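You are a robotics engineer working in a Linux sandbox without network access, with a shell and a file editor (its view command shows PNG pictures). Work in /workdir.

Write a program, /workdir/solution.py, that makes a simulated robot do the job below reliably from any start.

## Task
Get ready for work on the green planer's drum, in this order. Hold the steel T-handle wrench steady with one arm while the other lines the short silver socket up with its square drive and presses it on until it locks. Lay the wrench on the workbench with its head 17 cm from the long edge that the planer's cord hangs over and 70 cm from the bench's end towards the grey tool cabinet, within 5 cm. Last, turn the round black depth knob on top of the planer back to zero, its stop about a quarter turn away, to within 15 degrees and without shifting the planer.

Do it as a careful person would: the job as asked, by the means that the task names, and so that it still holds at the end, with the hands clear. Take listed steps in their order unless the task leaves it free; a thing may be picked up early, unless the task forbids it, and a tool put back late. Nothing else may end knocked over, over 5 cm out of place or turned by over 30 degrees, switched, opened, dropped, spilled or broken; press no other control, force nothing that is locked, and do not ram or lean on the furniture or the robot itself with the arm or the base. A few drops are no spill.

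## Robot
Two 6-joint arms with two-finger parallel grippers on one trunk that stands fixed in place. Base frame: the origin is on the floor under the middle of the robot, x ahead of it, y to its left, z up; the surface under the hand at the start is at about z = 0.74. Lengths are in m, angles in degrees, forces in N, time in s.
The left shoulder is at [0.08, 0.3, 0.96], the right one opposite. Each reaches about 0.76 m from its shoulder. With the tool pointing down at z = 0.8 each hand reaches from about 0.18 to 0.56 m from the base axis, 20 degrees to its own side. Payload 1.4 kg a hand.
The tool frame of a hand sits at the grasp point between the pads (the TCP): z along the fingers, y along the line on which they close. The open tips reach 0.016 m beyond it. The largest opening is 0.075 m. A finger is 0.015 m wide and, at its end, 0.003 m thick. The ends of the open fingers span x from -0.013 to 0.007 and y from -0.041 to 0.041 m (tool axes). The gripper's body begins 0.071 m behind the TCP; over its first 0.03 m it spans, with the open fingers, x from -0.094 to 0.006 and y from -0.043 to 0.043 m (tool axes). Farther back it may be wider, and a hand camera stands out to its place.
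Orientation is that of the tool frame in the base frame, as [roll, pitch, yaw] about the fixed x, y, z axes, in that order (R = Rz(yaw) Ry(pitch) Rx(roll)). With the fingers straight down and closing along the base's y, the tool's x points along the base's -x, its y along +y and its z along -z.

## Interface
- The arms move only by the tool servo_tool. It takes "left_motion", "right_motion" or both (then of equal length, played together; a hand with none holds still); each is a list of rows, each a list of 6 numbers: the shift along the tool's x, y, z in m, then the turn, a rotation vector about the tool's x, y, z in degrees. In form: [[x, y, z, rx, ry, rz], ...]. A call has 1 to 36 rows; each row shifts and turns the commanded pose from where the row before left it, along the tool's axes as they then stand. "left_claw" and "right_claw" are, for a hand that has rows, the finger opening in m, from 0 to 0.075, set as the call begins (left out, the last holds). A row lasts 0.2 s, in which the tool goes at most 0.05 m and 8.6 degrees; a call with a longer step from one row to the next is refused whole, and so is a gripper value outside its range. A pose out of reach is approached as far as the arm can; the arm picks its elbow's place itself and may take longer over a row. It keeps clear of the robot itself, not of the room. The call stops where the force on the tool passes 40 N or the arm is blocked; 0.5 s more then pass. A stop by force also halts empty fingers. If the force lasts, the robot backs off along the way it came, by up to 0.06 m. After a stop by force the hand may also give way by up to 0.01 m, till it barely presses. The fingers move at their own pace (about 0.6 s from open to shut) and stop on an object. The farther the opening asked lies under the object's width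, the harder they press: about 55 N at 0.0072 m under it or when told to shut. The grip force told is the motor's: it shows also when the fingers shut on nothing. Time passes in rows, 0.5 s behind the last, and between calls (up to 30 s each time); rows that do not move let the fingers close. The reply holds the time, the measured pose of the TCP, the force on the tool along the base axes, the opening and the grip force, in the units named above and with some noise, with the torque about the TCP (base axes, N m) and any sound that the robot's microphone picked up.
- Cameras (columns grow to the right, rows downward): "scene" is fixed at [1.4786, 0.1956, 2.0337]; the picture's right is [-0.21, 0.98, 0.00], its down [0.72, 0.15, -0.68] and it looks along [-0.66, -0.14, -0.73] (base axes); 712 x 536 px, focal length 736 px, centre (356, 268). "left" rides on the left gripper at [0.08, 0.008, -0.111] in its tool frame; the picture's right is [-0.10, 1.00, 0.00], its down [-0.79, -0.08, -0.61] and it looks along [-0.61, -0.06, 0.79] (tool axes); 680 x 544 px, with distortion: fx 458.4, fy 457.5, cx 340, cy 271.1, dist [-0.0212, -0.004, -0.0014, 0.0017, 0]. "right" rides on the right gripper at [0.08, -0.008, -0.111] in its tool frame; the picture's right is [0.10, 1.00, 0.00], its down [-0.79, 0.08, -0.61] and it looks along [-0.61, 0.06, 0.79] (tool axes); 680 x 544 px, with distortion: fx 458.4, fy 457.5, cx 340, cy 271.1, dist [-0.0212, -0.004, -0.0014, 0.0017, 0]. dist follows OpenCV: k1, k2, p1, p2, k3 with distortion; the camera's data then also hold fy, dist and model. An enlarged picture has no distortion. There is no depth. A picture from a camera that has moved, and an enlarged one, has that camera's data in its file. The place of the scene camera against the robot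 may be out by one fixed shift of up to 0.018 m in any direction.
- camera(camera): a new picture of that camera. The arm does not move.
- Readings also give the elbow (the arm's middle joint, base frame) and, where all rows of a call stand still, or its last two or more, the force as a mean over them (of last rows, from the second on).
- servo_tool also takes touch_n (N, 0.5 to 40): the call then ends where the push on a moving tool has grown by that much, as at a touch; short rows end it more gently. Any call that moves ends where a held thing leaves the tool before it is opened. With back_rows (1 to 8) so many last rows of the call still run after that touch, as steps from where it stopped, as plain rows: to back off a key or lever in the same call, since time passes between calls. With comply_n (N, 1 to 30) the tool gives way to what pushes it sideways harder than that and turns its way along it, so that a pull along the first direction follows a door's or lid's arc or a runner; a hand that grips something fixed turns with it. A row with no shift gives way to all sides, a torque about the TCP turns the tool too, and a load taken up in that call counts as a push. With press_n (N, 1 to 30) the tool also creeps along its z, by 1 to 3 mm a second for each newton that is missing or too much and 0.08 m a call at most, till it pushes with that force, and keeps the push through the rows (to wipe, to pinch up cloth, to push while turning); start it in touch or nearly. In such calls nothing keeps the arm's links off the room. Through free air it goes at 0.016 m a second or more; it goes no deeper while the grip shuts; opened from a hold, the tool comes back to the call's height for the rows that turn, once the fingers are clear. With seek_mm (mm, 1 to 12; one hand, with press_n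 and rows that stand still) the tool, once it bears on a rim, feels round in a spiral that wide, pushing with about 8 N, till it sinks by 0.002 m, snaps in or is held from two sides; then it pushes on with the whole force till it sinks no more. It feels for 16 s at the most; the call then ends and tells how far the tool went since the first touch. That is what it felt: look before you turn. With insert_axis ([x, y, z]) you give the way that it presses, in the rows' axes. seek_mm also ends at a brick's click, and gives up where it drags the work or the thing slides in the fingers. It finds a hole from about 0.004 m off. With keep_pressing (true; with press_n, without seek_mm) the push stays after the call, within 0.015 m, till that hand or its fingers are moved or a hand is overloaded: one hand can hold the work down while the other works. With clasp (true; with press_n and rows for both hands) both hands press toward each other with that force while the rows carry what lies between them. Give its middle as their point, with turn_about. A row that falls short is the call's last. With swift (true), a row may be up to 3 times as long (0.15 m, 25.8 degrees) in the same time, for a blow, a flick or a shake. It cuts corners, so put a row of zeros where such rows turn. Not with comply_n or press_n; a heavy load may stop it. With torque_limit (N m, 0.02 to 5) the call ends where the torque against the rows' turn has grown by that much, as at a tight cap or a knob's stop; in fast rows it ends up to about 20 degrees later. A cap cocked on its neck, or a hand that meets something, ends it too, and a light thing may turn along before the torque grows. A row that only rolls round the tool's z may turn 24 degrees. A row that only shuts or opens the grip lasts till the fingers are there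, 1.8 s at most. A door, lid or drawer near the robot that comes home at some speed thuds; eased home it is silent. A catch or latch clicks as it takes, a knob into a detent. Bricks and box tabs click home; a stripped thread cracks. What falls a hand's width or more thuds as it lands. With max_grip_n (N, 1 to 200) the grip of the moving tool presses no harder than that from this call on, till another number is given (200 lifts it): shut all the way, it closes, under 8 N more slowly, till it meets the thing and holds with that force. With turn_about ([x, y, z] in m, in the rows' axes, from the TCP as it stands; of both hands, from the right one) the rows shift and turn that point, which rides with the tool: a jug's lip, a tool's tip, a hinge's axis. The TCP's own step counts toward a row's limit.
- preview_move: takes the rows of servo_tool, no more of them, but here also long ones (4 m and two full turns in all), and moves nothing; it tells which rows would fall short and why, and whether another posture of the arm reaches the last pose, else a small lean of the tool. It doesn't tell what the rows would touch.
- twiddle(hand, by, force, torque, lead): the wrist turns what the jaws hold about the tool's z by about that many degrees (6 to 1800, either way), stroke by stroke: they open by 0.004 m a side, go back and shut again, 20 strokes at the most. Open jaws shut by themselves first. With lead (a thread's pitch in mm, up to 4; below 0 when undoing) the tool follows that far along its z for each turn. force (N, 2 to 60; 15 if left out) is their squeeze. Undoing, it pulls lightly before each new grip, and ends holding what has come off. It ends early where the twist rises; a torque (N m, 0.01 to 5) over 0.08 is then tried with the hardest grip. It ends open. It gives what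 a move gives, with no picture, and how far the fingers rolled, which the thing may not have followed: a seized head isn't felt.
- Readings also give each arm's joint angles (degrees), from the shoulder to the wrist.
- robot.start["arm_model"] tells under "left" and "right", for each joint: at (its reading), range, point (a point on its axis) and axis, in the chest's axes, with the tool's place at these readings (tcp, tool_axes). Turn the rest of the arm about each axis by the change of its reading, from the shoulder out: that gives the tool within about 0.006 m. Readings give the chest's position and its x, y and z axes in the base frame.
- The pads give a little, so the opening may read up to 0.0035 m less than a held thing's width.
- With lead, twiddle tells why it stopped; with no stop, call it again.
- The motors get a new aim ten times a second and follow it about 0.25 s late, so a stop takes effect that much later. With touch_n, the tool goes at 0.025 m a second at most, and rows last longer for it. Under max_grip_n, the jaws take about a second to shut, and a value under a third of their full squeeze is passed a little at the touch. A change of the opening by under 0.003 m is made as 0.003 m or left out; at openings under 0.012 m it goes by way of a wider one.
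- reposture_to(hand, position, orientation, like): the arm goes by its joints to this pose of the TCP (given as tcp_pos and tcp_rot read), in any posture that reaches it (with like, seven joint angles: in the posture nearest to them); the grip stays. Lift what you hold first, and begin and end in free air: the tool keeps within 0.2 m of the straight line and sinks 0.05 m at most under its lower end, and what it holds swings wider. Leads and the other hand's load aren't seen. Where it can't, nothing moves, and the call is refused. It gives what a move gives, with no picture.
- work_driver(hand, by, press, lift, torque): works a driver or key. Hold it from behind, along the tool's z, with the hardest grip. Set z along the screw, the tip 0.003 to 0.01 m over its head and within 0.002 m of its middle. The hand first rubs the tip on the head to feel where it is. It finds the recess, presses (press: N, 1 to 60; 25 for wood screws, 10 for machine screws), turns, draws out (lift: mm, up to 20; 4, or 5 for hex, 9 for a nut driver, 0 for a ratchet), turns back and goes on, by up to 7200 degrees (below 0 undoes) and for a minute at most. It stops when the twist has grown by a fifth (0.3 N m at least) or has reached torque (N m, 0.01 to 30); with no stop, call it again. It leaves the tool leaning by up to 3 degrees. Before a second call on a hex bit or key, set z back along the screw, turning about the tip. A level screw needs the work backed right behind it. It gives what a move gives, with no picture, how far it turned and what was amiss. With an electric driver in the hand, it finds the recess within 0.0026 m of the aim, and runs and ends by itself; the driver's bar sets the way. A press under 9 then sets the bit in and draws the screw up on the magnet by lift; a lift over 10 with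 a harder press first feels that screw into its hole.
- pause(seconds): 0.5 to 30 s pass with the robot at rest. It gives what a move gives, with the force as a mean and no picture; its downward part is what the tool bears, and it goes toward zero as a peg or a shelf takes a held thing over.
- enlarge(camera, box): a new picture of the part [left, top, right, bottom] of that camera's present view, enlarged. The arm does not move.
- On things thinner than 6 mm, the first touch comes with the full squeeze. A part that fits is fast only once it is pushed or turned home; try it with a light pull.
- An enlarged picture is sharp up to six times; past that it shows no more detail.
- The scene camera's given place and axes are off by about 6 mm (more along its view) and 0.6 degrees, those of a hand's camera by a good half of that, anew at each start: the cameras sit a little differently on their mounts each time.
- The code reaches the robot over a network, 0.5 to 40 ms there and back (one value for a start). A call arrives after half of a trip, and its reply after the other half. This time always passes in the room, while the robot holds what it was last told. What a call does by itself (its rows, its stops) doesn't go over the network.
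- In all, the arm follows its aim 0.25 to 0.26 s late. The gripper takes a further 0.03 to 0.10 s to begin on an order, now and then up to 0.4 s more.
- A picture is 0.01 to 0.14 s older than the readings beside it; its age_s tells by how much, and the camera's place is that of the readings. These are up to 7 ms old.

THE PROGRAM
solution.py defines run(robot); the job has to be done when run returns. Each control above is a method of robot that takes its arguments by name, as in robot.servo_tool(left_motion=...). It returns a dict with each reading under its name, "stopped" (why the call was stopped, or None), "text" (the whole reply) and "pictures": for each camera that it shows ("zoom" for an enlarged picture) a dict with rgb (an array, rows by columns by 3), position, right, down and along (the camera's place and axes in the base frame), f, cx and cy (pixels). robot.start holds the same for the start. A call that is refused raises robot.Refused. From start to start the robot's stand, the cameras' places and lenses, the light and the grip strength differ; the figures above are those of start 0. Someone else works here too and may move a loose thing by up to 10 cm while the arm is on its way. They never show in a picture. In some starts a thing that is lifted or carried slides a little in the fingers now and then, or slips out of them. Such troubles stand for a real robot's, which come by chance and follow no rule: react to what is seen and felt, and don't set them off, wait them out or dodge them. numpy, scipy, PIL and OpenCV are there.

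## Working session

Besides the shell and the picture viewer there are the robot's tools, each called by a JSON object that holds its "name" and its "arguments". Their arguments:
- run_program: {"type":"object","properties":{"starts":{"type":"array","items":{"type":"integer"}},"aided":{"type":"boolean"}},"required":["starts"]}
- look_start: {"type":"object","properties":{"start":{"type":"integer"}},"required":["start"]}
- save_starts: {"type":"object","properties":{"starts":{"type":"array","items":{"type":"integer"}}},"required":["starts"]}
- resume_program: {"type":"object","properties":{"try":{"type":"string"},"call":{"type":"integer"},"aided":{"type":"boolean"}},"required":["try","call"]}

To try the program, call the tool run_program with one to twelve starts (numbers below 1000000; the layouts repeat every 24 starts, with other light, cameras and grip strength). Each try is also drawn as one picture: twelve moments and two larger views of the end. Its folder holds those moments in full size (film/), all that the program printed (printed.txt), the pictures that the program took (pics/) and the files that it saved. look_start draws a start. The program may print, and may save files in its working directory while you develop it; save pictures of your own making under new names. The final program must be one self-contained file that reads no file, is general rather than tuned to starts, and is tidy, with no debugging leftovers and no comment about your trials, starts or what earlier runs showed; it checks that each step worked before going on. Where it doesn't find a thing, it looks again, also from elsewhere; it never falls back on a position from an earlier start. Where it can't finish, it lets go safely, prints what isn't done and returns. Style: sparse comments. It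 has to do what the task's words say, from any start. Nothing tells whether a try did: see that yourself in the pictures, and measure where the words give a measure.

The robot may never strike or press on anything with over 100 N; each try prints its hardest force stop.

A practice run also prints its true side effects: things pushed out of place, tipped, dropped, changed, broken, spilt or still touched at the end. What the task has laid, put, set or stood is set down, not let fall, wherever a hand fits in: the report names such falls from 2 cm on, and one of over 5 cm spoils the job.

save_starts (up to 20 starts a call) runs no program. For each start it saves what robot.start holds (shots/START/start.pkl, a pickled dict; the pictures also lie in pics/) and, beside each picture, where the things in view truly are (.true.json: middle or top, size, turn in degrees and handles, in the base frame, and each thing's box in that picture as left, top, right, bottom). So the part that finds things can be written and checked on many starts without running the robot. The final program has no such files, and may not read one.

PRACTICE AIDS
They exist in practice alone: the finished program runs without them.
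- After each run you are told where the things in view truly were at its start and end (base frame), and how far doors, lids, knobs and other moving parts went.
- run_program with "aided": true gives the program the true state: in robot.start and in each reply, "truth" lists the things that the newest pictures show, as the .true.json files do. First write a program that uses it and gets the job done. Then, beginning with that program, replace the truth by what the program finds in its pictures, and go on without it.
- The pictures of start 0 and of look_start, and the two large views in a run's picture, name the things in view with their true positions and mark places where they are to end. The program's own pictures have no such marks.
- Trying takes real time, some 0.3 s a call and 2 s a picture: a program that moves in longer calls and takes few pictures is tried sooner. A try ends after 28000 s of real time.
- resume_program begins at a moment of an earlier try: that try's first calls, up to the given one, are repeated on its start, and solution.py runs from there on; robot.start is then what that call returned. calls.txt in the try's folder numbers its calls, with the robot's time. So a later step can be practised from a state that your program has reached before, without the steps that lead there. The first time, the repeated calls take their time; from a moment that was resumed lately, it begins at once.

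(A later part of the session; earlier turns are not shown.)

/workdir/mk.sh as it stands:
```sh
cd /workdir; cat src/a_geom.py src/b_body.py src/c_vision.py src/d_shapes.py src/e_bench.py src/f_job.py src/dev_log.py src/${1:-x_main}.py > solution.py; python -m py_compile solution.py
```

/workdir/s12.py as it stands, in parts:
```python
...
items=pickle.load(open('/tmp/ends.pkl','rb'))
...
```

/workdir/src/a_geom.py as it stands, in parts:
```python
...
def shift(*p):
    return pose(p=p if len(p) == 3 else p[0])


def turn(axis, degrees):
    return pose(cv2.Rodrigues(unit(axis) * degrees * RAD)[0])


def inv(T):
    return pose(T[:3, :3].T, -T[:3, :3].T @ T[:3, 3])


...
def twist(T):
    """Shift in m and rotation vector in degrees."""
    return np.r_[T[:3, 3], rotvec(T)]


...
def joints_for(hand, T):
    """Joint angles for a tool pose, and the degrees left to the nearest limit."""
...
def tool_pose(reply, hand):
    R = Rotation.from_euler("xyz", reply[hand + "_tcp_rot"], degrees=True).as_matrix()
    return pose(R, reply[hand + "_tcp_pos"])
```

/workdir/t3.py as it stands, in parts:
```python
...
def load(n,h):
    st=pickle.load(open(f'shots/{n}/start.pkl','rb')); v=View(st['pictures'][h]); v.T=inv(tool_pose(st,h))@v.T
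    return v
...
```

```bash
cd /workdir && cat src/dev_log.py src/x_main.py src/x_res.py; cat nt.sh tr.py sub.py; ls runs | tail -30; sh nt.sh 032_start37; python tr.py 032_start37 15 25
```

```text
import pickle
np.set_printoptions(precision=3, suppress=True, linewidth=190)


def tw(T):
    return (twist(T) * [1e3, 1e3, 1e3, 1, 1, 1]).round(1)


class Logged:
    """Development wrapper: records every call."""
    def __init__(self, robot):
        self.r, self.Refused, self.start = robot, robot.Refused, robot.start
        self.log = [("start", {}, self.slim(robot.start))]
        self.truth = {}
        self.keep(robot.start)

    def keep(self, out):
        for t in out.get("truth") or []:
            self.truth[t["name"]] = t

    def slim(self, out):
        o = dict(out)
        o["pictures"] = {k: {a: b for a, b in p.items() if a != "rgb"} for k, p in out.get("pictures", {}).items()}
        return o

    def __getattr__(self, name):
        def call(**kw):
            out = getattr(self.r, name)(**kw)
            self.keep(out)
            self.log.append((name, kw, self.slim(out)))
            return out
        return call


NOTES, BASE, FITS = [], [0], []


def fmt(x):
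    if isinstance(x, (float, np.floating)):
        return "%.4g" % x if abs(x) < 0.1 else "%.2f" % x
    if isinstance(x, tuple):
        return "(" + " ".join(map(fmt, x)) + ")"
    return str(x)


def note(self, *what, view=None, fits=()):
    n = len(self.robot.log) - 1 + BASE[0]
    NOTES.append("%3d %5.1f " % (n, self.reply["time_s"]) + " ".join(map(fmt, what)))
    if view is not None:
        im = view.rgb.copy()
        for k, (shape, T) in enumerate(fits):
            for p in view.outline(shape, T, 7)[1]:
                cv2.circle(im, tuple((p * 8).round().clip(-1e6, 1e6).astype(int).tolist()), 8, [(255, 0, 0), (0, 255, 0), (0, 100, 255)][k % 3], -1, cv2.LINE_AA, 3)
        cv2.putText(im, "%d %s" % (n, what[0]), (4, 22), 0, 0.8, (255, 0, 255), 2)
        cv2.imwrite("fit_%03d_%d.jpg" % (n, len(NOTES)), im[..., ::-1])
        FITS.append((n, what[0], view.T, [T for _, T in fits], view.covers))


def checkpoint(self, name):
    state = {k: v for k, v in self.__dict__.items() if k != "robot"}
    for v in state["views"].values():
        v.blurred, v.maps = {}, {}
    state["call"] = len(self.robot.log) - 1 + BASE[0]
    state["views"] = {k: dict(v.__dict__, tones=None) for k, v in state["views"].items()}
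    pickle.dump(state, open("state_%s.pkl" % name, "wb"))
    self.note("CHECKPOINT", name)


def save(job):
    pickle.dump(job.robot.log, open("log.pkl", "wb"))
    pickle.dump(FITS, open("fits.pkl", "wb"))
    open("notes.txt", "w").write("\n".join(NOTES) + "\n")


def probe(self):
    keep = dict(self.held), self.link, self.roll
    try:
        self.sight(0.01)
    except Trouble:
        pass
    self.held, self.link, self.roll = keep


Job.note, Job.checkpoint, Job.probe = note, checkpoint, probe


def resumed(robot, run, name):
    state = pickle.load(open("/workdir/runs/%s/state_%s.pkl" % (run, name), "rb"))
    BASE[0] = state.pop("call", 0)
    job = Job.__new__(Job)
    job.__dict__.update(state)
    job.robot = Logged(robot)
    for k, d in state["views"].items():
        job.views[k] = View(dict(f=d["f"], cx=d["centre"][0] + .5, cy=d["centre"][1] + .5, position=d["T"][:3, 3], along=d["T"][:3, 2], right=d["T"][:3, 0], rgb=d["rgb"]))
    return job


def run(robot):
    job = Job(Logged(robot))
    try:
        for name, step in (("socket", job.get_socket), ("wrench", job.get_wrench), ("fitted", job.fit_socket), ("laid", job.lay_wrench), ("knob", job.zero_knob)):
            step()
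            job.checkpoint(name)
    except Trouble as e:
        print("TROUBLE", name, e)
        job.note("TROUBLE", e)
        job.checkpoint("trouble")
        robot.pause(seconds=1)
        job.scene()
    finally:
        save(job)


def run(robot):
    global ALONG
    ALONG = 0.062
    job = resumed(robot, "029_start37", "fitted")
    try:
        job.lay_wrench()
    except Trouble as e:
        print("TROUBLE", e)
        job.note("TROUBLE", e)
    finally:
        save(job)
cat /workdir/runs/$1/notes.txt | sed -e 's/ S \[.*//' -e 's/ read .* seen/ seen/' -e 's/  */ /g' -e 's/\[ /[/g' | tail -n +${2:-1} | cut -c1-170
import pickle,sys,numpy as np
log=pickle.load(open(f'runs/{sys.argv[1]}/log.pkl','rb')); lo=int(sys.argv[2]) if len(sys.argv)>2 else 0; hi=int(sys.argv[3]) if len(sys.argv)>3 else 999
for i,(n,kw,o) in enumerate(log):
    t={x['name']:x for x in o.get('truth') or []}
    if lo<=i<=hi and n!='enlarge':
        a,b,c=t.get('sliding t-handle'),t.get('ten millimetre socket'),t.get('t-handle bar')
        print(i,o.get('time_s'),[k[0] for k in kw if 'motion' in k],a and (a['centre'],a['tilt']),c and (c['axis'],c['now']),b and (b['centre'],b['tilt']),o.get('heard') or '',o.get('stopped') or '')
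def sub(f,a,b):
    f='/workdir/src/'+f+'.py'; s=open(f).read(); assert s.count(a)==1,(f,s.count(a),a); open(f,'w').write(s.replace(a,b))
def cut(f,a,b,new):
    f='/workdir/src/'+f+'.py'; s=open(f).read(); i=s.index(a); j=s.index(b,i+1) if b else len(s); open(f,'w').write(s[:i]+new+s[j:])
027_start32
027_start33
027_start34
027_start40
028_start32
028_start35
028_start37
028_start38
028_start39
028_start41
028_start42
028_start43
029_start1234
029_start35
029_start37
029_start41
029_start43
029_start70707
030_start101
030_start123456
030_start2002
030_start30303
030_start404040
030_start555
030_start6161
030_start77777
030_start808
030_start999001
031_start37
032_start37
 64 137.1 spot left 0.53 [-9.9 -4.8 -13.1 3.5 0.5 2. ]
 66 140.3 spot left 0.56 [0.3 -1. 3.7 0. 0.1 0.2]
 68 144.7 regrip width 0.0119 [0.6 0.8 1.1 -0.2 -0.1 -0. ] snap
 72 156.1 carry margin 49.90
 77 165.7 spot left 0.55 [-1. 1.2 -0.2 0.2 0.2 -0.1]
 77 165.7 over goal [0.364 -0.002 0.753] 176 [-0.02 0.371 0.169 -0.898 -2.804 -0.303]
 78 167.3 down [0.361 -0.003 0.802] -0.03372
 83 176.1 hunt wrench 0.50 [0.352 0.013 0.751] (174.00 90.00)
 83 176.1 laid [-0.923 -1.696 11. ] snap
15 161.8 ['l'] ([0.367, 0.017, 0.798], 79) ([1.0, -0.09, -0.02], -0.0005) ([0.37, 0.047, 0.804], 79)  
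16 163.7 ['l'] ([0.368, 0.017, 0.799], 79) ([1.0, -0.08, -0.02], -0.0005) ([0.37, 0.047, 0.804], 79)  
17 165.7 ['l'] ([0.368, 0.018, 0.799], 79) ([1.0, -0.08, -0.02], -0.0005) ([0.37, 0.047, 0.804], 79)  
19 167.3 ['l'] ([0.368, 0.018, 0.799], 79) ([1.0, -0.08, -0.02], -0.0005) ([0.37, 0.047, 0.804], 79)  
20 168.1 ['l'] ([0.368, 0.018, 0.799], 79) ([1.0, -0.08, -0.02], -0.0005) ([0.37, 0.047, 0.804], 79)  
21 169.8 ['l'] ([0.367, 0.018, 0.751], 90) ([0.99, -0.1, 0.03], -0.0005) ([0.37, 0.048, 0.751], 90)  
22 172.2 ['l'] ([0.367, 0.018, 0.751], 90) ([0.99, -0.1, 0.03], -0.0005) ([0.37, 0.048, 0.751], 90)  
23 176.1 ['l'] ([0.367, 0.018, 0.751], 90) ([0.99, -0.1, 0.03], -0.0005) ([0.37, 0.048, 0.751], 90)  
```

```bash
cd /workdir && python - <<'E'
import pickle,numpy as np
np.set_printoptions(precision=3,suppress=True,linewidth=190)
for run in ('032_start37','031_start37'):
  log=pickle.load(open(f'runs/{run}/log.pkl','rb'))
  for i,(n,kw,o) in enumerate(log):
    if 12<=i<=23 and n=='servo_tool':
        m=np.array(kw.get('left_motion',[[0]*6]))
        print(i,o['time_s'],len(m),m.sum(0),o['left_tcp_pos'],o['left_tcp_rot'],o['left_force'],o['stopped'])
print(log[19][2]['text'])
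E
```

```text
12 150.3 1 [0 0 0 0 0 0] [0.4069, 0.0436, 0.9602] [-168.0, 29.5, 175.9] [0.4, -0.2, -4.1] None
13 156.1 1 [0 0 0 0 0 0] [0.4068, 0.0436, 0.9603] [-168.0, 29.5, 175.9] [0.7, -0.1, -4.1] None
14 159.8 16 [  0.185  -0.038   0.082 -14.813   1.002   0.947] [0.2904, 0.0004, 0.8082] [178.5, 28.7, 174.6] [1.2, 1.8, -0.2] None
15 161.8 7 [-0.002  0.002  0.002 -0.691 -0.954 -0.203] [0.2902, 0.0011, 0.8077] [178.3, 28.9, 174.7] [-0.6, 2.6, -1.3] None
16 163.7 7 [-0.002  0.001  0.001 -0.529 -0.804 -0.162] [0.2913, 0.0016, 0.8079] [178.1, 29.2, 174.7] [-0.5, 2.0, 0.3] None
17 165.7 7 [-0.002  0.001  0.001 -0.365 -0.58  -0.134] [0.292, 0.0025, 0.8076] [178.0, 29.1, 174.8] [1.8, -2.7, -0.6] None
19 167.3 9 [ 0.02  -0.001  0.028 -0.039  0.033  0.028] [0.2914, 0.0019, 0.8074] [178.0, 29.2, 174.7] [-1.0, 2.1, 0.2] None
20 168.1 8 [-0.007  0.008 -0.028 -0.661  2.168  1.07 ] [0.2914, 0.0019, 0.8074] [178.0, 29.2, 174.7] [-0.6, 2.2, 0.2] None
21 169.8 5 [-0. -0.  0.  0. -0. -0.] [0.296, 0.0023, 0.81] [177.5, 30.6, 174.9] [0.0, 0.4, -0.3] None
22 172.2 9 [-0.02   0.002 -0.085  0.117 -0.239  0.001] [0.2719, -0.0003, 0.8951] [178.4, 32.6, 175.8] [1.5, -1.1, -1.3] None
23 176.1 17 [-0.08   0.305  0.01   2.787 32.844 -0.561] [0.3703, 0.296, 0.9411] [-178.6, 0.6, 179.1] [-2.4, -0.9, -1.4] None
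12 150.4 1 [0 0 0 0 0 0] [0.4338, 0.0394, 0.9588] [-168.0, 29.3, 176.0] [1.6, -1.5, -3.4] None
13 156.2 1 [0 0 0 0 0 0] [0.4339, 0.0396, 0.9588] [-168.0, 29.3, 176.0] [1.7, 0.3, -3.6] None
14 159.9 16 [  0.184  -0.036   0.081 -14.658   1.082   1.209] [0.3192, -0.0018, 0.8077] [178.3, 29.0, 174.9] [-0.3, 3.4, 0.7] None
15 161.9 7 [-0.003  0.002 -0.    -0.281 -0.903  0.01 ] [0.3211, -0.0016, 0.8078] [177.9, 30.0, 174.8] [-0.6, 1.0, -0.8] None
17 165.0 9 [ 0.02  -0.     0.03  -0.209  0.204  0.14 ] [0.3215, 0.0005, 0.7744] [177.4, 30.1, 174.8] [-1.3, 0.8, 0.3] None
18 166.8 6 [ 0.003 -0.     0.005 -0.006  0.006  0.004] [0.3212, 0.0012, 0.7684] [177.3, 30.0, 174.8] [0.3, -1.8, -0.2] None
19 168.6 6 [ 0.003 -0.     0.005 -0.007  0.006  0.004] [0.3217, -0.0001, 0.764] [177.6, 30.3, 174.7] [-0.4, 1.1, -0.2] None
20 170.3 6 [ 0.003 -0.     0.005 -0.007  0.006  0.004] [0.3218, 0.0, 0.7635] [177.5, 30.3, 174.6] [-1.9, 2.3, 3.0] None
21 172.2 6 [ 0.007  0.006 -0.006 -0.669  1.977  0.868] [0.3212, 0.0006, 0.7635] [177.5, 30.0, 174.7] [-2.9, 4.0, 0.0] None
22 173.9 5 [-0. -0.  0.  0. -0. -0.] [0.3225, 0.0033, 0.7647] [176.8, 30.3, 174.2] [0.5, -0.4, 0.0] None
23 175.1 9 [-0.017  0.002 -0.086 -0.015 -0.17  -0.142] [0.3155, 0.0021, 0.7834] [177.0, 30.7, 174.5] [3.5, -2.4, -1.5] None
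time_s: 168.6
left_tcp_pos: [0.3217, -0.0001, 0.764]
left_tcp_rot: [177.6, 30.3, 174.7]
left_force: [-0.4, 1.1, -0.2]
left_ft_torque: [-0.07, 0.14, -0.02]
left_grip_width: 0.0119
left_finger_force: 55.0
left_joint angles: [54.6, 34.4, 0.0, 114.4, 12.2, 114.2, 45.8]
left_elbow: [0.158, 0.1621, 1.178]
right_tcp_pos: [0.3686, -0.3009, 0.9458]
right_tcp_rot: [179.3, 0.1, 179.8]
right_force: [1.7, 0.9, 0.4]
right_ft_torque: [0.04, 0.02, -0.04]
right_grip_width: 0.0399
right_finger_force: 0.0
right_joint angles: [-0.5, 17.8, 0.0, 91.7, 70.4, 89.3, -0.3]
right_elbow: [0.1609, -0.301, 1.211]
left joints allow a turn about the tool's z of: [170.0, -70.0]
chest position: [0.0001, -0.0001, 0.9599]
chest axes: [[1.0, 0.0, 0.0], [0.0, 1.0, 0.0], [0.0, 0.0, 1.0]]
```

```bash
cd /workdir && python - <<'E'
import pickle,numpy as np
np.set_printoptions(precision=4,suppress=True,linewidth=190)
log=pickle.load(open(f'runs/032_start37/log.pkl','rb'))
for i in (17,19,20,21):
    print(i,log[i][2]['text'][:700]); print(np.array(log[i][1]['left_motion'])); print({k:v for k,v in log[i][2].items() if k not in('text','pictures','truth') and not k.startswith('right')})
E
tail -30 runs/032_start37/calls.txt | cut -c1-200
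```

```text
17 time_s: 165.7
left_tcp_pos: [0.292, 0.0025, 0.8076]
left_tcp_rot: [178.0, 29.1, 174.8]
left_force: [1.8, -2.7, -0.6]
left_ft_torque: [0.0, 0.32, 0.01]
left_grip_width: 0.0119
left_finger_force: 55.2
left_joint angles: [57.7, 25.2, 0.0, 116.1, 21.6, 114.0, 49.4]
left_elbow: [0.1311, 0.188, 1.199]
right_tcp_pos: [0.368, -0.3015, 0.9456]
right_tcp_rot: [179.5, 0.2, 179.7]
right_force: [-1.7, 0.7, -1.3]
right_ft_torque: [0.0, -0.03, -0.02]
right_grip_width: 0.0399
right_finger_force: 0.1
right_joint angles: [-0.5, 17.7, 0.0, 91.9, 70.3, 89.5, -0.2]
right_elbow: [0.16, -0.3009, 1.2109]
left joints allow a turn about the tool's z of: [170.0, -60.0]
chest position: [0.0001, -0.0001, 0.9599]
chest a
[[ 0.0023  0.0009  0.002  -0.3047  0.0398  0.1065]
 [-0.0003  0.0002  0.0002 -0.0762 -0.1201 -0.0279]
 [-0.0004  0.0002  0.0003 -0.0953 -0.15   -0.035 ]
 [-0.0004  0.0002  0.0003 -0.0953 -0.15   -0.035 ]
 [-0.0003  0.0002  0.0002 -0.0763 -0.12   -0.0281]
 [ 0.      0.      0.      0.      0.      0.    ]
 [-0.0024 -0.0008 -0.002   0.2826 -0.0795 -0.1142]]
{'stopped': None, 'time_s': 165.7, 'left_tcp_pos': [0.292, 0.0025, 0.8076], 'left_tcp_rot': [178.0, 29.1, 174.8], 'left_force': [1.8, -2.7, -0.6], 'left_ft_torque': [0.0, 0.32, 0.01], 'left_grip_width': 0.0119, 'left_finger_force': 55.2, 'left_joint angles': [57.7, 25.2, 0.0, 116.1, 21.6, 114.0, 49.4], 'left_elbow': [0.1311, 0.188, 1.199], "left joints allow a turn about the tool's z of": [170.0, -60.0], 'chest position': [0.0001, -0.0001, 0.9599], 'chest axes': [[1.0, 0.0, 0.0], [0.0, 1.0, 0.0], [0.0, 0.0, 1.0]]}
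19 time_s: 167.3
left_tcp_pos: [0.2914, 0.0019, 0.8074]
left_tcp_rot: [178.0, 29.2, 174.7]
left_force: [-1.0, 2.1, 0.2]
left_ft_torque: [-0.13, 0.51, -0.06]
left_grip_width: 0.0119
left_finger_force: 54.9
left_joint angles: [57.9, 25.3, 0.0, 116.1, 21.5, 114.1, 49.4]
left_elbow: [0.1311, 0.188, 1.199]
left hand out of reach, approached as far as the arm can: row 2 (row 2: the arm would meet the robot's body; short by 0.005 m and 0.0 degrees)
right_tcp_pos: [0.3681, -0.3016, 0.9456]
right_tcp_rot: [179.5, 0.2, 179.7]
right_force: [-1.4, -0.2, -0.5]
right_ft_torque: [0.02, -0.04, -0.04]
right_grip_width: 0.0399
right_finger_force: 0.0
right_joint angles: [-0.5, 17.7, 0.0, 91.9, 70.3, 89.5, -0.2]

[[ 0.0035  0.0008  0.0035 -0.2847  0.0812  0.1157]
 [ 0.0028 -0.0001  0.004  -0.0054  0.0045  0.0039]
 [ 0.0038 -0.0002  0.0055 -0.0075  0.0063  0.0054]
 [ 0.0042 -0.0002  0.006  -0.0083  0.007   0.006 ]
 [ 0.0038 -0.0002  0.0055 -0.0078  0.0065  0.0057]
 [ 0.0028 -0.0001  0.004  -0.0058  0.0049  0.0042]
 [ 0.0011 -0.      0.0016 -0.0023  0.0019  0.0016]
 [ 0.      0.      0.      0.      0.      0.    ]
 [-0.0025 -0.0011 -0.0018  0.2827 -0.0795 -0.1142]]
{'stopped': None, 'time_s': 167.3, 'left_tcp_pos': [0.2914, 0.0019, 0.8074], 'left_tcp_rot': [178.0, 29.2, 174.7], 'left_force': [-1.0, 2.1, 0.2], 'left_ft_torque': [-0.13, 0.51, -0.06], 'left_grip_width': 0.0119, 'left_finger_force': 54.9, 'left_joint angles': [57.9, 25.3, 0.0, 116.1, 21.5, 114.1, 49.4], 'left_elbow': [0.1311, 0.188, 1.199], 'left hand out of reach, approached as far as the arm can': "row 2 (row 2: the arm would meet the robot's body; short by 0.005 m and 0.0 degrees)", "left joints allow a turn about the tool's z of": [170.0, -60.0], 'chest position': [0.0001, -0.0001, 0.9599], 'chest axes': [[1.0, 0.0, 0.0], [0.0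, 1.0, 0.0], [0.0, 0.0, 1.0]]}
20 time_s: 168.1
left_tcp_pos: [0.2914, 0.0019, 0.8074]
left_tcp_rot: [178.0, 29.2, 174.7]
left_force: [-0.6, 2.2, 0.2]
left_ft_torque: [-0.15, 0.54, -0.08]
left_grip_width: 0.0119
left_finger_force: 54.9
left_joint angles: [57.9, 25.3, 0.0, 116.1, 21.5, 114.1, 49.4]
left_elbow: [0.1311, 0.188, 1.199]
left hand out of reach, approached as far as the arm can: row 1 (row 1: the arm would meet the robot's body; short by 0.021 m and 4.0 degrees)
right_tcp_pos: [0.3681, -0.3016, 0.9456]
right_tcp_rot: [179.5, 0.2, 179.7]
right_force: [-0.7, 0.1, -1.3]
right_ft_torque: [-0.01, -0.02, -0.02]
right_grip_width: 0.0399
right_finger_force: 0.0
right_joint angles: [-0.5, 17.7, 0.0, 91.9, 70.3, 89.5, -0.2]

[[ 0.018   0.0109  0.0036 -1.6747  3.0926  1.7682]
 [-0.0095 -0.0031 -0.01    0.6918 -0.5808 -0.4738]
 [-0.0089 -0.0026 -0.0099  0.624  -0.5238 -0.4274]
 [-0.0042  0.0004 -0.0067 -0.      0.      0.    ]
 [-0.0033  0.0003 -0.0051  0.     -0.     -0.    ]
 [-0.0013  0.0001 -0.002  -0.      0.      0.    ]
 [ 0.      0.      0.      0.      0.      0.    ]
 [ 0.0019  0.0016  0.0024 -0.3021  0.1803  0.2026]]
{'stopped': None, 'time_s': 168.1, 'left_tcp_pos': [0.2914, 0.0019, 0.8074], 'left_tcp_rot': [178.0, 29.2, 174.7], 'left_force': [-0.6, 2.2, 0.2], 'left_ft_torque': [-0.15, 0.54, -0.08], 'left_grip_width': 0.0119, 'left_finger_force': 54.9, 'left_joint angles': [57.9, 25.3, 0.0, 116.1, 21.5, 114.1, 49.4], 'left_elbow': [0.1311, 0.188, 1.199], 'left hand out of reach, approached as far as the arm can': "row 1 (row 1: the arm would meet the robot's body; short by 0.021 m and 4.0 degrees)", "left joints allow a turn about the tool's z of": [170.0, -60.0], 'chest position': [0.0001, -0.0001, 0.9599], 'chest axes': [[1.0, 0.0, 0.0], [0.0, 1.0, 0.0], [0.0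, 0.0, 1.0]]}
21 time_s: 169.8
left_tcp_pos: [0.296, 0.0023, 0.81]
left_tcp_rot: [177.5, 30.6, 174.9]
left_force: [0.0, 0.4, -0.3]
left_mean force: [0.18, 0.99, -0.62]
left_ft_torque: [0.05, 0.33, -0.09]
left_grip_width: 0.0259
left_finger_force: 0.1
left_joint angles: [57.9, 25.2, 0.0, 116.0, 21.2, 115.6, 49.4]
left_elbow: [0.1299, 0.1879, 1.1991]
right_tcp_pos: [0.3682, -0.3016, 0.9457]
right_tcp_rot: [179.5, 0.2, 179.7]
right_force: [-1.4, 0.7, -0.7]
right_mean force: [-1.01, 0.53, -0.91]
right_ft_torque: [-0.05, -0.02, -0.07]
right_grip_width: 0.0399
right_finger_force: 0.0
right_joint angles: [-0.5, 17.7, 0.0, 91.8, 70.3, 89.5, -0.2]
right_elbow: [0.16, -0.3009, 1.2109]
left joints allow a turn about th
[[-0. -0.  0.  0. -0. -0.]
 [ 0.  0.  0.  0.  0.  0.]
 [ 0.  0.  0.  0.  0.  0.]
 [ 0.  0.  0.  0.  0.  0.]
 [ 0.  0.  0.  0.  0.  0.]]
{'stopped': None, 'time_s': 169.8, 'left_tcp_pos': [0.296, 0.0023, 0.81], 'left_tcp_rot': [177.5, 30.6, 174.9], 'left_force': [0.0, 0.4, -0.3], 'left_mean force': [0.18, 0.99, -0.62], 'left_ft_torque': [0.05, 0.33, -0.09], 'left_grip_width': 0.0259, 'left_finger_force': 0.1, 'left_joint angles': [57.9, 25.2, 0.0, 116.0, 21.2, 115.6, 49.4], 'left_elbow': [0.1299, 0.1879, 1.1991], "left joints allow a turn about the tool's z of": [170.0, -60.0], 'chest position': [0.0001, -0.0001, 0.9599], 'chest axes': [[1.0, 0.0, 0.0], [0.0, 1.0, 0.0], [0.0, 0.0, 1.0]]}
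54 113.2 s servo_tool
55 117.6 s servo_tool
56 119.7 s servo_tool
57 121.9 s servo_tool
58 123.6 s servo_tool
59 125.4 s servo_tool
60 127.1 s servo_tool
61 129.4 s servo_tool
62 134.8 s servo_tool
63 137.1 s servo_tool
64 137.2 s enlarge
65 140.3 s servo_tool
66 140.3 s enlarge
67 143.0 s servo_tool
68 144.7 s servo_tool
69 146.3 s servo_tool
70 148.0 s servo_tool
71 150.3 s servo_tool
72 156.1 s servo_tool
73 159.8 s servo_tool
74 161.8 s servo_tool
75 163.7 s servo_tool
76 165.7 s servo_tool
77 165.7 s enlarge
78 167.3 s servo_tool
79 168.1 s servo_tool
80 169.8 s servo_tool
81 172.2 s servo_tool
82 176.1 s servo_tool
83 176.1 s enlarge
```

```bash
cd /workdir && python - <<'E'
import pickle,glob,collections
keys=collections.Counter()
for f in sorted(glob.glob('runs/0[23]*/log.pkl')):
    log=pickle.load(open(f,'rb'))
    for i,(n,kw,o) in enumerate(log):
        for k in o:
            keys[k]+=1
            if 'reach' in k: print(f[5:-8],i,k,o[k],o['left_tcp_pos'],o['right_tcp_pos'])
for k,v in keys.items(): print(v,k)
E
```

```text
029_start70707 99 left hand out of reach, approached as far as the arm can row 1 (row 1: the arm can't take that pose from this posture; short by 0.0 m and 3.0 degrees) [0.6247, 0.2255, 0.8362] [0.3979, -0.3011, 0.9475]
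030_start555 99 left hand out of reach, approached as far as the arm can row 1 (row 1: the arm can't take that pose from this posture; short by 0.0 m and 4.0 degrees) [0.6253, 0.2253, 0.8338] [0.3989, -0.3004, 0.9473]
030_start555 116 left hand out of reach, approached as far as the arm can row 1 (row 1: the arm can't take that pose from this posture; short by 0.0 m and 4.0 degrees) [0.6242, 0.2202, 0.832] [0.3989, -0.3005, 0.9474]
031_start37 23 left hand out of reach, approached as far as the arm can row 3 (row 3: the arm would meet the robot's body; short by 0.015 m and 0.0 degrees) [0.3155, 0.0021, 0.7834] [0.3686, -0.301, 0.9459]
032_start37 19 left hand out of reach, approached as far as the arm can row 2 (row 2: the arm would meet the robot's body; short by 0.005 m and 0.0 degrees) [0.2914, 0.0019, 0.8074] [0.3681, -0.3016, 0.9456]
032_start37 20 left hand out of reach, approached as far as the arm can row 1 (row 1: the arm would meet the robot's body; short by 0.021 m and 4.0 degrees) [0.2914, 0.0019, 0.8074] [0.3681, -0.3016, 0.9456]
4561 stopped
4561 text
3356 time_s
3356 left_tcp_pos
3356 left_tcp_rot
3356 left_force
3356 left_ft_torque
3356 left_grip_width
3356 left_finger_force
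3356 left_joint angles
3356 left_elbow
3356 right_tcp_pos
3356 right_tcp_rot
3356 right_force
3356 right_ft_torque
3356 right_grip_width
3356 right_finger_force
3356 right_joint angles
3356 right_elbow
3356 chest position
3356 chest axes
6 1.63 times; it has an f, cx and cy of its own
3398 truth
4561 pictures
59 arm_model
6 1.60 times; it has an f, cx and cy of its own
2250 left joints allow a turn about the tool's z of
9 1.75 times; it has an f, cx and cy of its own
14 1.74 times; it has an f, cx and cy of its own
1360 right joints allow a turn about the tool's z of
1 1.85 times; it has an f, cx and cy of its own
12 1.76 times; it has an f, cx and cy of its own
4 1.93 times; it has an f, cx and cy of its own
5 2.07 times; it has an f, cx and cy of its own
2 1.80 times; it has an f, cx and cy of its own
12 2.03 times; it has an f, cx and cy of its own
8 2.10 times; it has an f, cx and cy of its own
7 1.78 times; it has an f, cx and cy of its own
1 1.86 times; it has an f, cx and cy of its own
10 2.00 times; it has an f, cx and cy of its own
7 1.64 times; it has an f, cx and cy of its own
7 1.81 times; it has an f, cx and cy of its own
2 1.92 times; it has an f, cx and cy of its own
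9 2.15 times; it has an f, cx and cy of its own
15 1.68 times; it has an f, cx and cy of its own
6 1.73 times; it has an f, cx and cy of its own
2 1.79 times; it has an f, cx and cy of its own
5 2.01 times; it has an f, cx and cy of its own
5 1.61 times; it has an f, cx and cy of its own
9 1.72 times; it has an f, cx and cy of its own
10 1.69 times; it has an f, cx and cy of its own
7 2.04 times; it has an f, cx and cy of its own
4 2.13 times; it has an f, cx and cy of its own
3 1.59 times; it has an f, cx and cy of its own
13 1.70 times; it has an f, cx and cy of its own
1 1.83 times; it has an f, cx and cy of its own
1 1.91 times; it has an f, cx and cy of its own
9 1.97 times; it has an f, cx and cy of its own
5 1.62 times; it has an f, cx and cy of its own
2 1.90 times; it has an f, cx and cy of its own
5 2.14 times; it has an f, cx and cy of its own
6 1.67 times; it has an f, cx and cy of its own
1 1.84 times; it has an f, cx and cy of its own
4 2.05 times; it has an f, cx and cy of its own
112 heard
483 left_mean force
483 right_mean force
180 taken
5 2.18 times; it has an f, cx and cy of its own
36 5.96 times; it has an f, cx and cy of its own
18 1.27 times; it has an f, cx and cy of its own
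16 2.06 times; it has an f, cx and cy of its own
8 3.60 times; it has an f, cx and cy of its own
4 1.58 times; it has an f, cx and cy of its own
6 2.47 times; it has an f, cx and cy of its own
9 3.21 times; it has an f, cx and cy of its own
9 1.54 times; it has an f, cx and cy of its own
6 2.38 times; it has an f, cx and cy of its own
8 2.37 times; it has an f, cx and cy of its own
9 1.48 times; it has an f, cx and cy of its own
8 1.24 times; it has an f, cx and cy of its own
4 3.35 times; it has an f, cx and cy of its own
10 1.57 times; it has an f, cx and cy of its own
6 2.45 times; it has an f, cx and cy of its own
6 3.33 times; it has an f, cx and cy of its own
1 2.41 times; it has an f, cx and cy of its own
1 3.03 times; it has an f, cx and cy of its own
13 2.36 times; it has an f, cx and cy of its own
4 1.47 times; it has an f, cx and cy of its own
4 1.77 times; it has an f, cx and cy of its own
4 2.52 times; it has an f, cx and cy of its own
37 5.98 times; it has an f, cx and cy of its own
17 1.23 times; it has an f, cx and cy of its own
1 2.86 times; it has an f, cx and cy of its own
1 2.98 times; it has an f, cx and cy of its own
1 2.66 times; it has an f, cx and cy of its own
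13 2.35 times; it has an f, cx and cy of its own
6 2.46 times; it has an f, cx and cy of its own
1 3.67 times; it has an f, cx and cy of its own
3 1.53 times; it has an f, cx and cy of its own
7 3.37 times; it has an f, cx and cy of its own
12 1.71 times; it has an f, cx and cy of its own
7 2.40 times; it has an f, cx and cy of its own
10 3.44 times; it has an f, cx and cy of its own
6 3.06 times; it has an f, cx and cy of its own
5 3.05 times; it has an f, cx and cy of its own
6 1.94 times; it has an f, cx and cy of its own
6 3.55 times; it has an f, cx and cy of its own
6 3.39 times; it has an f, cx and cy of its own
2 3.22 times; it has an f, cx and cy of its own
11 1.66 times; it has an f, cx and cy of its own
2 1.50 times; it has an f, cx and cy of its own
1 2.50 times; it has an f, cx and cy of its own
14 6.02 times; it has an f, cx and cy of its own
3 2.02 times; it has an f, cx and cy of its own
1 3.80 times; it has an f, cx and cy of its own
1 4.16 times; it has an f, cx and cy of its own
4 1.55 times; it has an f, cx and cy of its own
4 3.70 times; it has an f, cx and cy of its own
2 3.77 times; it has an f, cx and cy of its own
3 3.72 times; it has an f, cx and cy of its own
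10 2.39 times; it has an f, cx and cy of its own
16 0.97 times; it has an f, cx and cy of its own
13 1.25 times; it has an f, cx and cy of its own
6 2.32 times; it has an f, cx and cy of its own
8 3.31 times; it has an f, cx and cy of its own
7 2.27 times; it has an f, cx and cy of its own
8 2.33 times; it has an f, cx and cy of its own
3 1.49 times; it has an f, cx and cy of its own
3 2.24 times; it has an f, cx and cy of its own
6 2.31 times; it has an f, cx and cy of its own
13 1.26 times; it has an f, cx and cy of its own
1 2.85 times; it has an f, cx and cy of its own
2 2.91 times; it has an f, cx and cy of its own
1 2.67 times; it has an f, cx and cy of its own
10 2.34 times; it has an f, cx and cy of its own
4 2.26 times; it has an f, cx and cy of its own
6 1.22 times; it has an f, cx and cy of its own
4 2.25 times; it has an f, cx and cy of its own
2 2.23 times; it has an f, cx and cy of its own
2 2.78 times; it has an f, cx and cy of its own
2 2.84 times; it has an f, cx and cy of its own
1 2.59 times; it has an f, cx and cy of its own
15 1.28 times; it has an f, cx and cy of its own
5 2.29 times; it has an f, cx and cy of its own
2 1.14 times; it has an f, cx and cy of its own
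2 1.87 times; it has an f, cx and cy of its own
8 2.11 times; it has an f, cx and cy of its own
3 1.29 times; it has an f, cx and cy of its own
2 2.43 times; it has an f, cx and cy of its own
7 1.20 times; it has an f, cx and cy of its own
4 2.17 times; it has an f, cx and cy of its own
1 2.48 times; it has an f, cx and cy of its own
1 1.05 times; it has an f, cx and cy of its own
2 1.56 times; it has an f, cx and cy of its own
4 2.16 times; it has an f, cx and cy of its own
3 1.19 times; it has an f, cx and cy of its own
2 2.92 times; it has an f, cx and cy of its own
3 2.71 times; it has an f, cx and cy of its own
1 1.16 times; it has an f, cx and cy of its own
6 1.52 times; it has an f, cx and cy of its own
1 2.90 times; it has an f, cx and cy of its own
1 2.99 times; it has an f, cx and cy of its own
5 2.19 times; it has an f, cx and cy of its own
2 2.68 times; it has an f, cx and cy of its own
1 3.34 times; it has an f, cx and cy of its own
5 3.27 times; it has an f, cx and cy of its own
5 2.94 times; it has an f, cx and cy of its own
1 2.79 times; it has an f, cx and cy of its own
1 1.06 times; it has an f, cx and cy of its own
4 1.21 times; it has an f, cx and cy of its own
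1 1.99 times; it has an f, cx and cy of its own
3 1.98 times; it has an f, cx and cy of its own
6 3.41 times; it has an f, cx and cy of its own
1 3.23 times; it has an f, cx and cy of its own
5 1.51 times; it has an f, cx and cy of its own
4 2.30 times; it has an f, cx and cy of its own
9 1.33 times; it has an f, cx and cy of its own
8 1.30 times; it has an f, cx and cy of its own
5 2.44 times; it has an f, cx and cy of its own
2 3.36 times; it has an f, cx and cy of its own
8 3.25 times; it has an f, cx and cy of its own
1 1.10 times; it has an f, cx and cy of its own
3 1.65 times; it has an f, cx and cy of its own
2 1.38 times; it has an f, cx and cy of its own
1 2.55 times; it has an f, cx and cy of its own
3 3.29 times; it has an f, cx and cy of its own
1 3.62 times; it has an f, cx and cy of its own
9 3.19 times; it has an f, cx and cy of its own
3 3.48 times; it has an f, cx and cy of its own
2 2.81 times; it has an f, cx and cy of its own
4 3.12 times; it has an f, cx and cy of its own
3 1.17 times; it has an f, cx and cy of its own
5 2.12 times; it has an f, cx and cy of its own
1 3.58 times; it has an f, cx and cy of its own
2 2.22 times; it has an f, cx and cy of its own
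2 3.30 times; it has an f, cx and cy of its own
2 1.45 times; it has an f, cx and cy of its own
3 2.49 times; it has an f, cx and cy of its own
4 3.13 times; it has an f, cx and cy of its own
6 1.31 times; it has an f, cx and cy of its own
2 2.21 times; it has an f, cx and cy of its own
1 2.95 times; it has an f, cx and cy of its own
2 3.54 times; it has an f, cx and cy of its own
2 2.09 times; it has an f, cx and cy of its own
2 3.71 times; it has an f, cx and cy of its own
1 3.47 times; it has an f, cx and cy of its own
3 2.28 times; it has an f, cx and cy of its own
2 3.52 times; it has an f, cx and cy of its own
1 2.51 times; it has an f, cx and cy of its own
4 1.37 times; it has an f, cx and cy of its own
2 1.36 times; it has an f, cx and cy of its own
1 2.69 times; it has an f, cx and cy of its own
3 1.32 times; it has an f, cx and cy of its own
3 1.41 times; it has an f, cx and cy of its own
1 1.34 times; it has an f, cx and cy of its own
2 1.89 times; it has an f, cx and cy of its own
1 1.88 times; it has an f, cx and cy of its own
4 1.40 times; it has an f, cx and cy of its own
4 2.08 times; it has an f, cx and cy of its own
2 1.42 times; it has an f, cx and cy of its own
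1 2.64 times; it has an f, cx and cy of its own
4 1.18 times; it has an f, cx and cy of its own
1 1.95 times; it has an f, cx and cy of its own
6 left hand out of reach, approached as far as the arm can
1 3.18 times; it has an f, cx and cy of its own
3 1.35 times; it has an f, cx and cy of its own
1 1.96 times; it has an f, cx and cy of its own
2 3.63 times; it has an f, cx and cy of its own
1 3.46 times; it has an f, cx and cy of its own
1 2.60 times; it has an f, cx and cy of its own
1 3.49 times; it has an f, cx and cy of its own
1 3.15 times; it has an f, cx and cy of its own
2 2.42 times; it has an f, cx and cy of its own
1 4.02 times; it has an f, cx and cy of its own
1 3.65 times; it has an f, cx and cy of its own
1 3.01 times; it has an f, cx and cy of its own
1 2.80 times; it has an f, cx and cy of its own
1 3.57 times; it has an f, cx and cy of its own
1 2.58 times; it has an f, cx and cy of its own
1 1.46 times; it has an f, cx and cy of its own
1 3.16 times; it has an f, cx and cy of its own
1 1.43 times; it has an f, cx and cy of its own
```

View /workdir/start0/pics/000_scene.png

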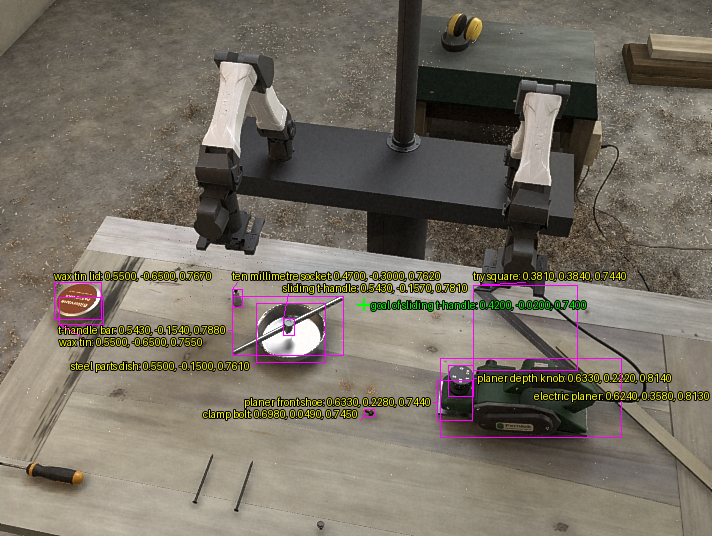

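```bash
cd /workdir && cat m4.py; echo; sed -n 1,40p m3.py; python - <<'E'
import pickle,numpy as np
np.set_printoptions(precision=4,suppress=True,linewidth=190)
for run in ('030_start555','029_start70707'):
  log=pickle.load(open(f'runs/{run}/log.pkl','rb'))
  for i in range(95,102):
    o=log[i][2]
    if 'left_joint angles' in o: print(i,o['time_s'],len(log[i][1].get('left_motion',[])),o['left_joint angles'],o['left_tcp_pos'],o['left_tcp_rot'],o['left_grip_width'],[v for k,v in o.items() if 'reach' in k])
  print(np.array(log[99][1]['left_motion']))
print(log[0][2]['arm_model']['left'])
E
sh nt.sh 030_start555 | tail -22
```

```text
exec(open('m3.py').read().split('rng=')[0])
G=bar_grip(.032,30,4)
for p in ((.47,.04,.96),(.47,.04,.9),(.44,.04,.9),(.44,.02,.88),(.42,.04,.88)):
    W=bar_pose(np.array(p),172,90); T=W@inv(G)
    print(p,[joints_for('left',U)[1].round(0) for U in (T,T@shift(0,0,-.05),shift(0,.08,0)@T@shift(0,0,-.07))],joints_for('left',T)[0],joints_for('right',W@inv(wrench_grip(25))))
W=bar_pose(np.array((.47,.04,.96)),172,90)
for roll in (-40,0,50): print(joints_for('left',W@shift(0,0,SEAT)@turn(Z,90+roll)@inv(socket_grip(40))),joints_for('left',W@shift(0,0,SEAT)@turn(Z,90+roll)@inv(socket_grip(58))))

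exec(open('dev.py').read()); exec(open('src/f_job.py').read())
from scipy.spatial import cKDTree
def bar_grip(along,lean,side):
    return PAD@turn(Y,lean)@turn(X,-90-side)@shift(-along,0,0)
rng=np.random.default_rng(0)
def cloud(T,width):
    w=rng.dirichlet(np.ones(len(FINGER))*.12,15000)
    return np.vstack([apply(T,(w@FINGER*MM+width/2*Y)*[1,s,1]) for s in (1,-1)])
right=cKDTree(cloud(inv(wrench_grip(25)),.0208))
goals=[(.42,-.027),(.435,-.04),(.42,.023),(.355,.04)]
for along in (.022,.026,.03,-.022,-.026):
  for lean in (0,15,30):
    for side in (0,8):
        row=[]; G=bar_grip(along,lean,side)
        for g in goals:
            row.append(min(joints_for('left',bar_pose(np.r_[g,z],174,84)@inv(G))[1] for z in (.741,.82)))
        P=np.vstack([cloud(inv(G),w) for w in (.012,.028)])
        head=(np.hypot(P[:,0],P[:,1])-.0108)[P[:,2]>-.018].min()
        low=apply(bar_pose(np.array([0,0,.0108]),174,84),P)[:,2].min()
        print(along,lean,side,np.array(row).round(0),'right finger %.1f head %.1f bench %.1f'%(right.query(P)[0].min()*1e3,head*1e3,low*1e3))
96 205.6 7 [10.6, 56.5, 0.0, 56.8, 37.2, 103.2, 22.0] [0.6255, 0.2164, 0.8353] [180.0, 32.1, -165.1] 0.0635 []
97 208.4 5 [10.6, 56.6, 0.0, 56.8, 37.3, 103.3, 22.0] [0.6253, 0.2171, 0.8342] [179.8, 32.0, -165.1] 0.0485 []
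98 213.5 23 [5.3, 56.8, 0.0, 56.4, 37.9, 77.0, -21.2] [0.6252, 0.2255, 0.8337] [-179.4, 31.4, 150.3] 0.0485 []
99 215.3 5 [5.4, 56.8, 0.0, 56.4, 37.9, 77.4, -20.6] [0.6253, 0.2253, 0.8338] [-179.4, 31.4, 150.9] 0.0635 ["row 1 (row 1: the arm can't take that pose from this posture; short by 0.0 m and 4.0 degrees)"]
100 217.2 7 [5.5, 55.5, 0.0, 53.0, 42.3, 77.4, -20.6] [0.6248, 0.2243, 0.8589] [-179.5, 31.5, 150.8] 0.0635 []
101 219.5 9 [5.5, 57.4, 0.0, 34.8, 58.4, 77.4, -20.5] [0.6266, 0.2236, 0.9235] [-179.6, 31.8, 150.7] 0.0635 []
[[-0.  0.  0. -0. -0.  0.]
 [ 0.  0.  0.  0.  0.  0.]
 [ 0.  0.  0.  0.  0.  0.]
 [ 0.  0.  0.  0.  0.  0.]
 [ 0.  0.  0.  0.  0.  0.]]
95 205.3 7 [10.8, 56.0, 0.0, 57.0, 37.4, 103.2, 22.2] [0.6247, 0.2148, 0.8387] [-179.8, 32.2, -165.0] 0.0635 []
96 207.2 7 [10.7, 56.2, 0.0, 56.8, 37.5, 103.3, 22.5] [0.6247, 0.2155, 0.8371] [-179.8, 32.0, -164.7] 0.0635 []
97 210.0 5 [10.7, 56.4, 0.0, 56.6, 37.8, 103.6, 22.5] [0.6247, 0.2166, 0.8366] [179.8, 32.0, -164.7] 0.0483 []
98 215.3 23 [5.4, 56.8, 0.0, 55.8, 38.7, 76.8, -21.5] [0.6244, 0.2242, 0.8356] [-179.3, 31.3, 149.9] 0.0486 []
99 217.1 5 [5.3, 56.8, 0.0, 55.8, 38.7, 77.1, -21.1] [0.6247, 0.2255, 0.8362] [-179.3, 31.3, 150.5] 0.0635 ["row 1 (row 1: the arm can't take that pose from this posture; short by 0.0 m and 3.0 degrees)"]
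100 219.1 7 [5.4, 55.7, 0.0, 52.3, 43.3, 77.2, -21.0] [0.6242, 0.2247, 0.8599] [-179.4, 31.2, 150.4] 0.0635 []
101 221.4 9 [5.5, 57.0, 0.0, 36.0, 57.8, 77.2, -20.9] [0.6254, 0.2238, 0.9215] [-179.5, 31.6, 150.3] 0.0635 []
[[-0.  0.  0. -0. -0.  0.]
 [ 0.  0.  0.  0.  0.  0.]
 [ 0.  0.  0.  0.  0.  0.]
 [ 0.  0.  0.  0.  0.  0.]
 [ 0.  0.  0.  0.  0.  0.]]
{'at': [-0.13, 26.69, 0.0, 93.21, 59.94, 89.69, -0.24], 'range': [[-148.0, 173.0], [-88.0, 118.0], [0.0, 0.0], [2.0, 175.0], [-88.0, 88.0], [2.0, 178.0], [-118.0, 118.0]], 'point': [[0.06, 0.3, -0.0409], [0.08, 0.3, 0.0], [0.08, 0.3, 0.0], [0.1986, 0.3003, 0.2359], [0.4409, 0.3009, 0.1658], [0.4806, 0.301, 0.0919], [0.4412, 0.3007, 0.0565]], 'axis': [[0.0, 0.0, -1.0], [-0.0023, 1.0, 0.0], [0.0, 0.0, 0.0], [-0.0023, 1.0, 0.0], [-0.0023, 1.0, 0.0], [1.0, 0.0023, 0.0028], [-0.0028, 0.0054, 1.0]], 'slides': [False, False, False, False, False, False, False], 'tcp': [0.3975, 0.3001, -0.0747], 'tool_axes': [[-1.0, 0.0018, -0.0028], [0.0018, 1.0, -0.0054], [0.0028, -0.0054, -1.0]]}
 73 158.9 down [0.419 -0.041 0.755] -0.004066
 78 169.4 hunt wrench 0.46 [0.402 -0.043 0.751] (169.00 90.00)
 78 169.4 laid [-4.332 -0.37 11. ]
 78 169.4 CHECKPOINT laid
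 80 169.4 dial 2.45 [0.623 0.214 0.836] 180.00
 81 169.4 dial 2.43 [0.623 0.214 0.836] 180.00
 81 169.4 knob grip 15 32 48.00
 83 177.2 spot left 0.53 [-1.8 -0.2 2. -1.4 -0.8 0. ]
 87 183.5 spot left 0.51 [-0.6 0.4 -0.7 -1. -0.8 -0. ]
 90 190.3 knob width 0.0498 [2.3 1.5 2.7 -0.3 0.1 0.2]
 91 195.5 turned [5.4 2.2 1.5 -0.8 0.9 -0.5] [-3.1, -0.3, -0.2] [-0.02, -0.03, 0.1] snappopsnapclick
 95 203.3 spot left 0.53 [0.4 0.5 -0.5 -0.8 -0.8 0. ]
 97 208.4 knob width 0.0485 [0.2 0.8 0. -0.1 -0. 0.1]
 98 213.5 turned [2.8 1.8 -1. -1.1 0.6 -2.8] [-10.0, -0.6, 0.3] [0.0, -0.01, 0.54] snappopsnapclickclick
103 223.3 dial 2.37 [0.622 0.214 0.836] 90.00
103 223.3 knob grip 15 32 18.00
105 227.1 spot left 0.49 [0.4 -0. 1.5 -0.4 -1.1 -0. ]
110 235.3 spot left 0.55 [-1.6 1.2 -0.2 -0.9 -0.6 -0. ]
114 243.8 knob width 0.0495 [1.6 1.5 1.6 -0.3 0.1 0.1]
115 246.9 turned [2.1 0.9 1.6 -1.1 -0.3 -2.9] [7.1, -1.8, 1.3] [-0.12, -0.09, 0.57] snappopsnapclickclick
120 256.7 dial 2.35 [0.622 0.214 0.836] 90.00
120 256.7 CHECKPOINT knob
```

```bash
cd /workdir && cat > src/x_exp1.py <<'E'


def run(robot):
    T0 = tool_pose(robot.start, "left")
    first = True
    for y, yaw in ((0.02, -4), (0.02, -35), (0.02, 25), (-0.1, -30), (0.2, 0)):
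        for slant in (-25, 0, 15, 30, 50):
            for z in (0.76, 0.82, 0.9):
                path = [shift(x, y, z) @ turn(Z, yaw) @ turn(Y, 180 - slant) for x in np.arange(0.46, 0.12, -0.01)]
                ok = [T for T in path if joints_for("left", T)[1] > 0]
                if not ok:
                    print(y, yaw, slant, z, "none"); continue
                rows = [twist(inv(a) @ b).tolist() for a, b in zip([T0] + ok, ok)]
                r = robot.preview_move(left_motion=rows)
                if first:
                    print({k: v for k, v in r.items() if k != "pictures"}); first = False
                print(y, yaw, slant, z, "x0 %.2f x1 %.2f" % (ok[0][0, 3], ok[-1][0, 3]), r["text"][:330].replace("\n", " | "))
E
sh mk.sh x_exp1
```

```text
(no output)
```

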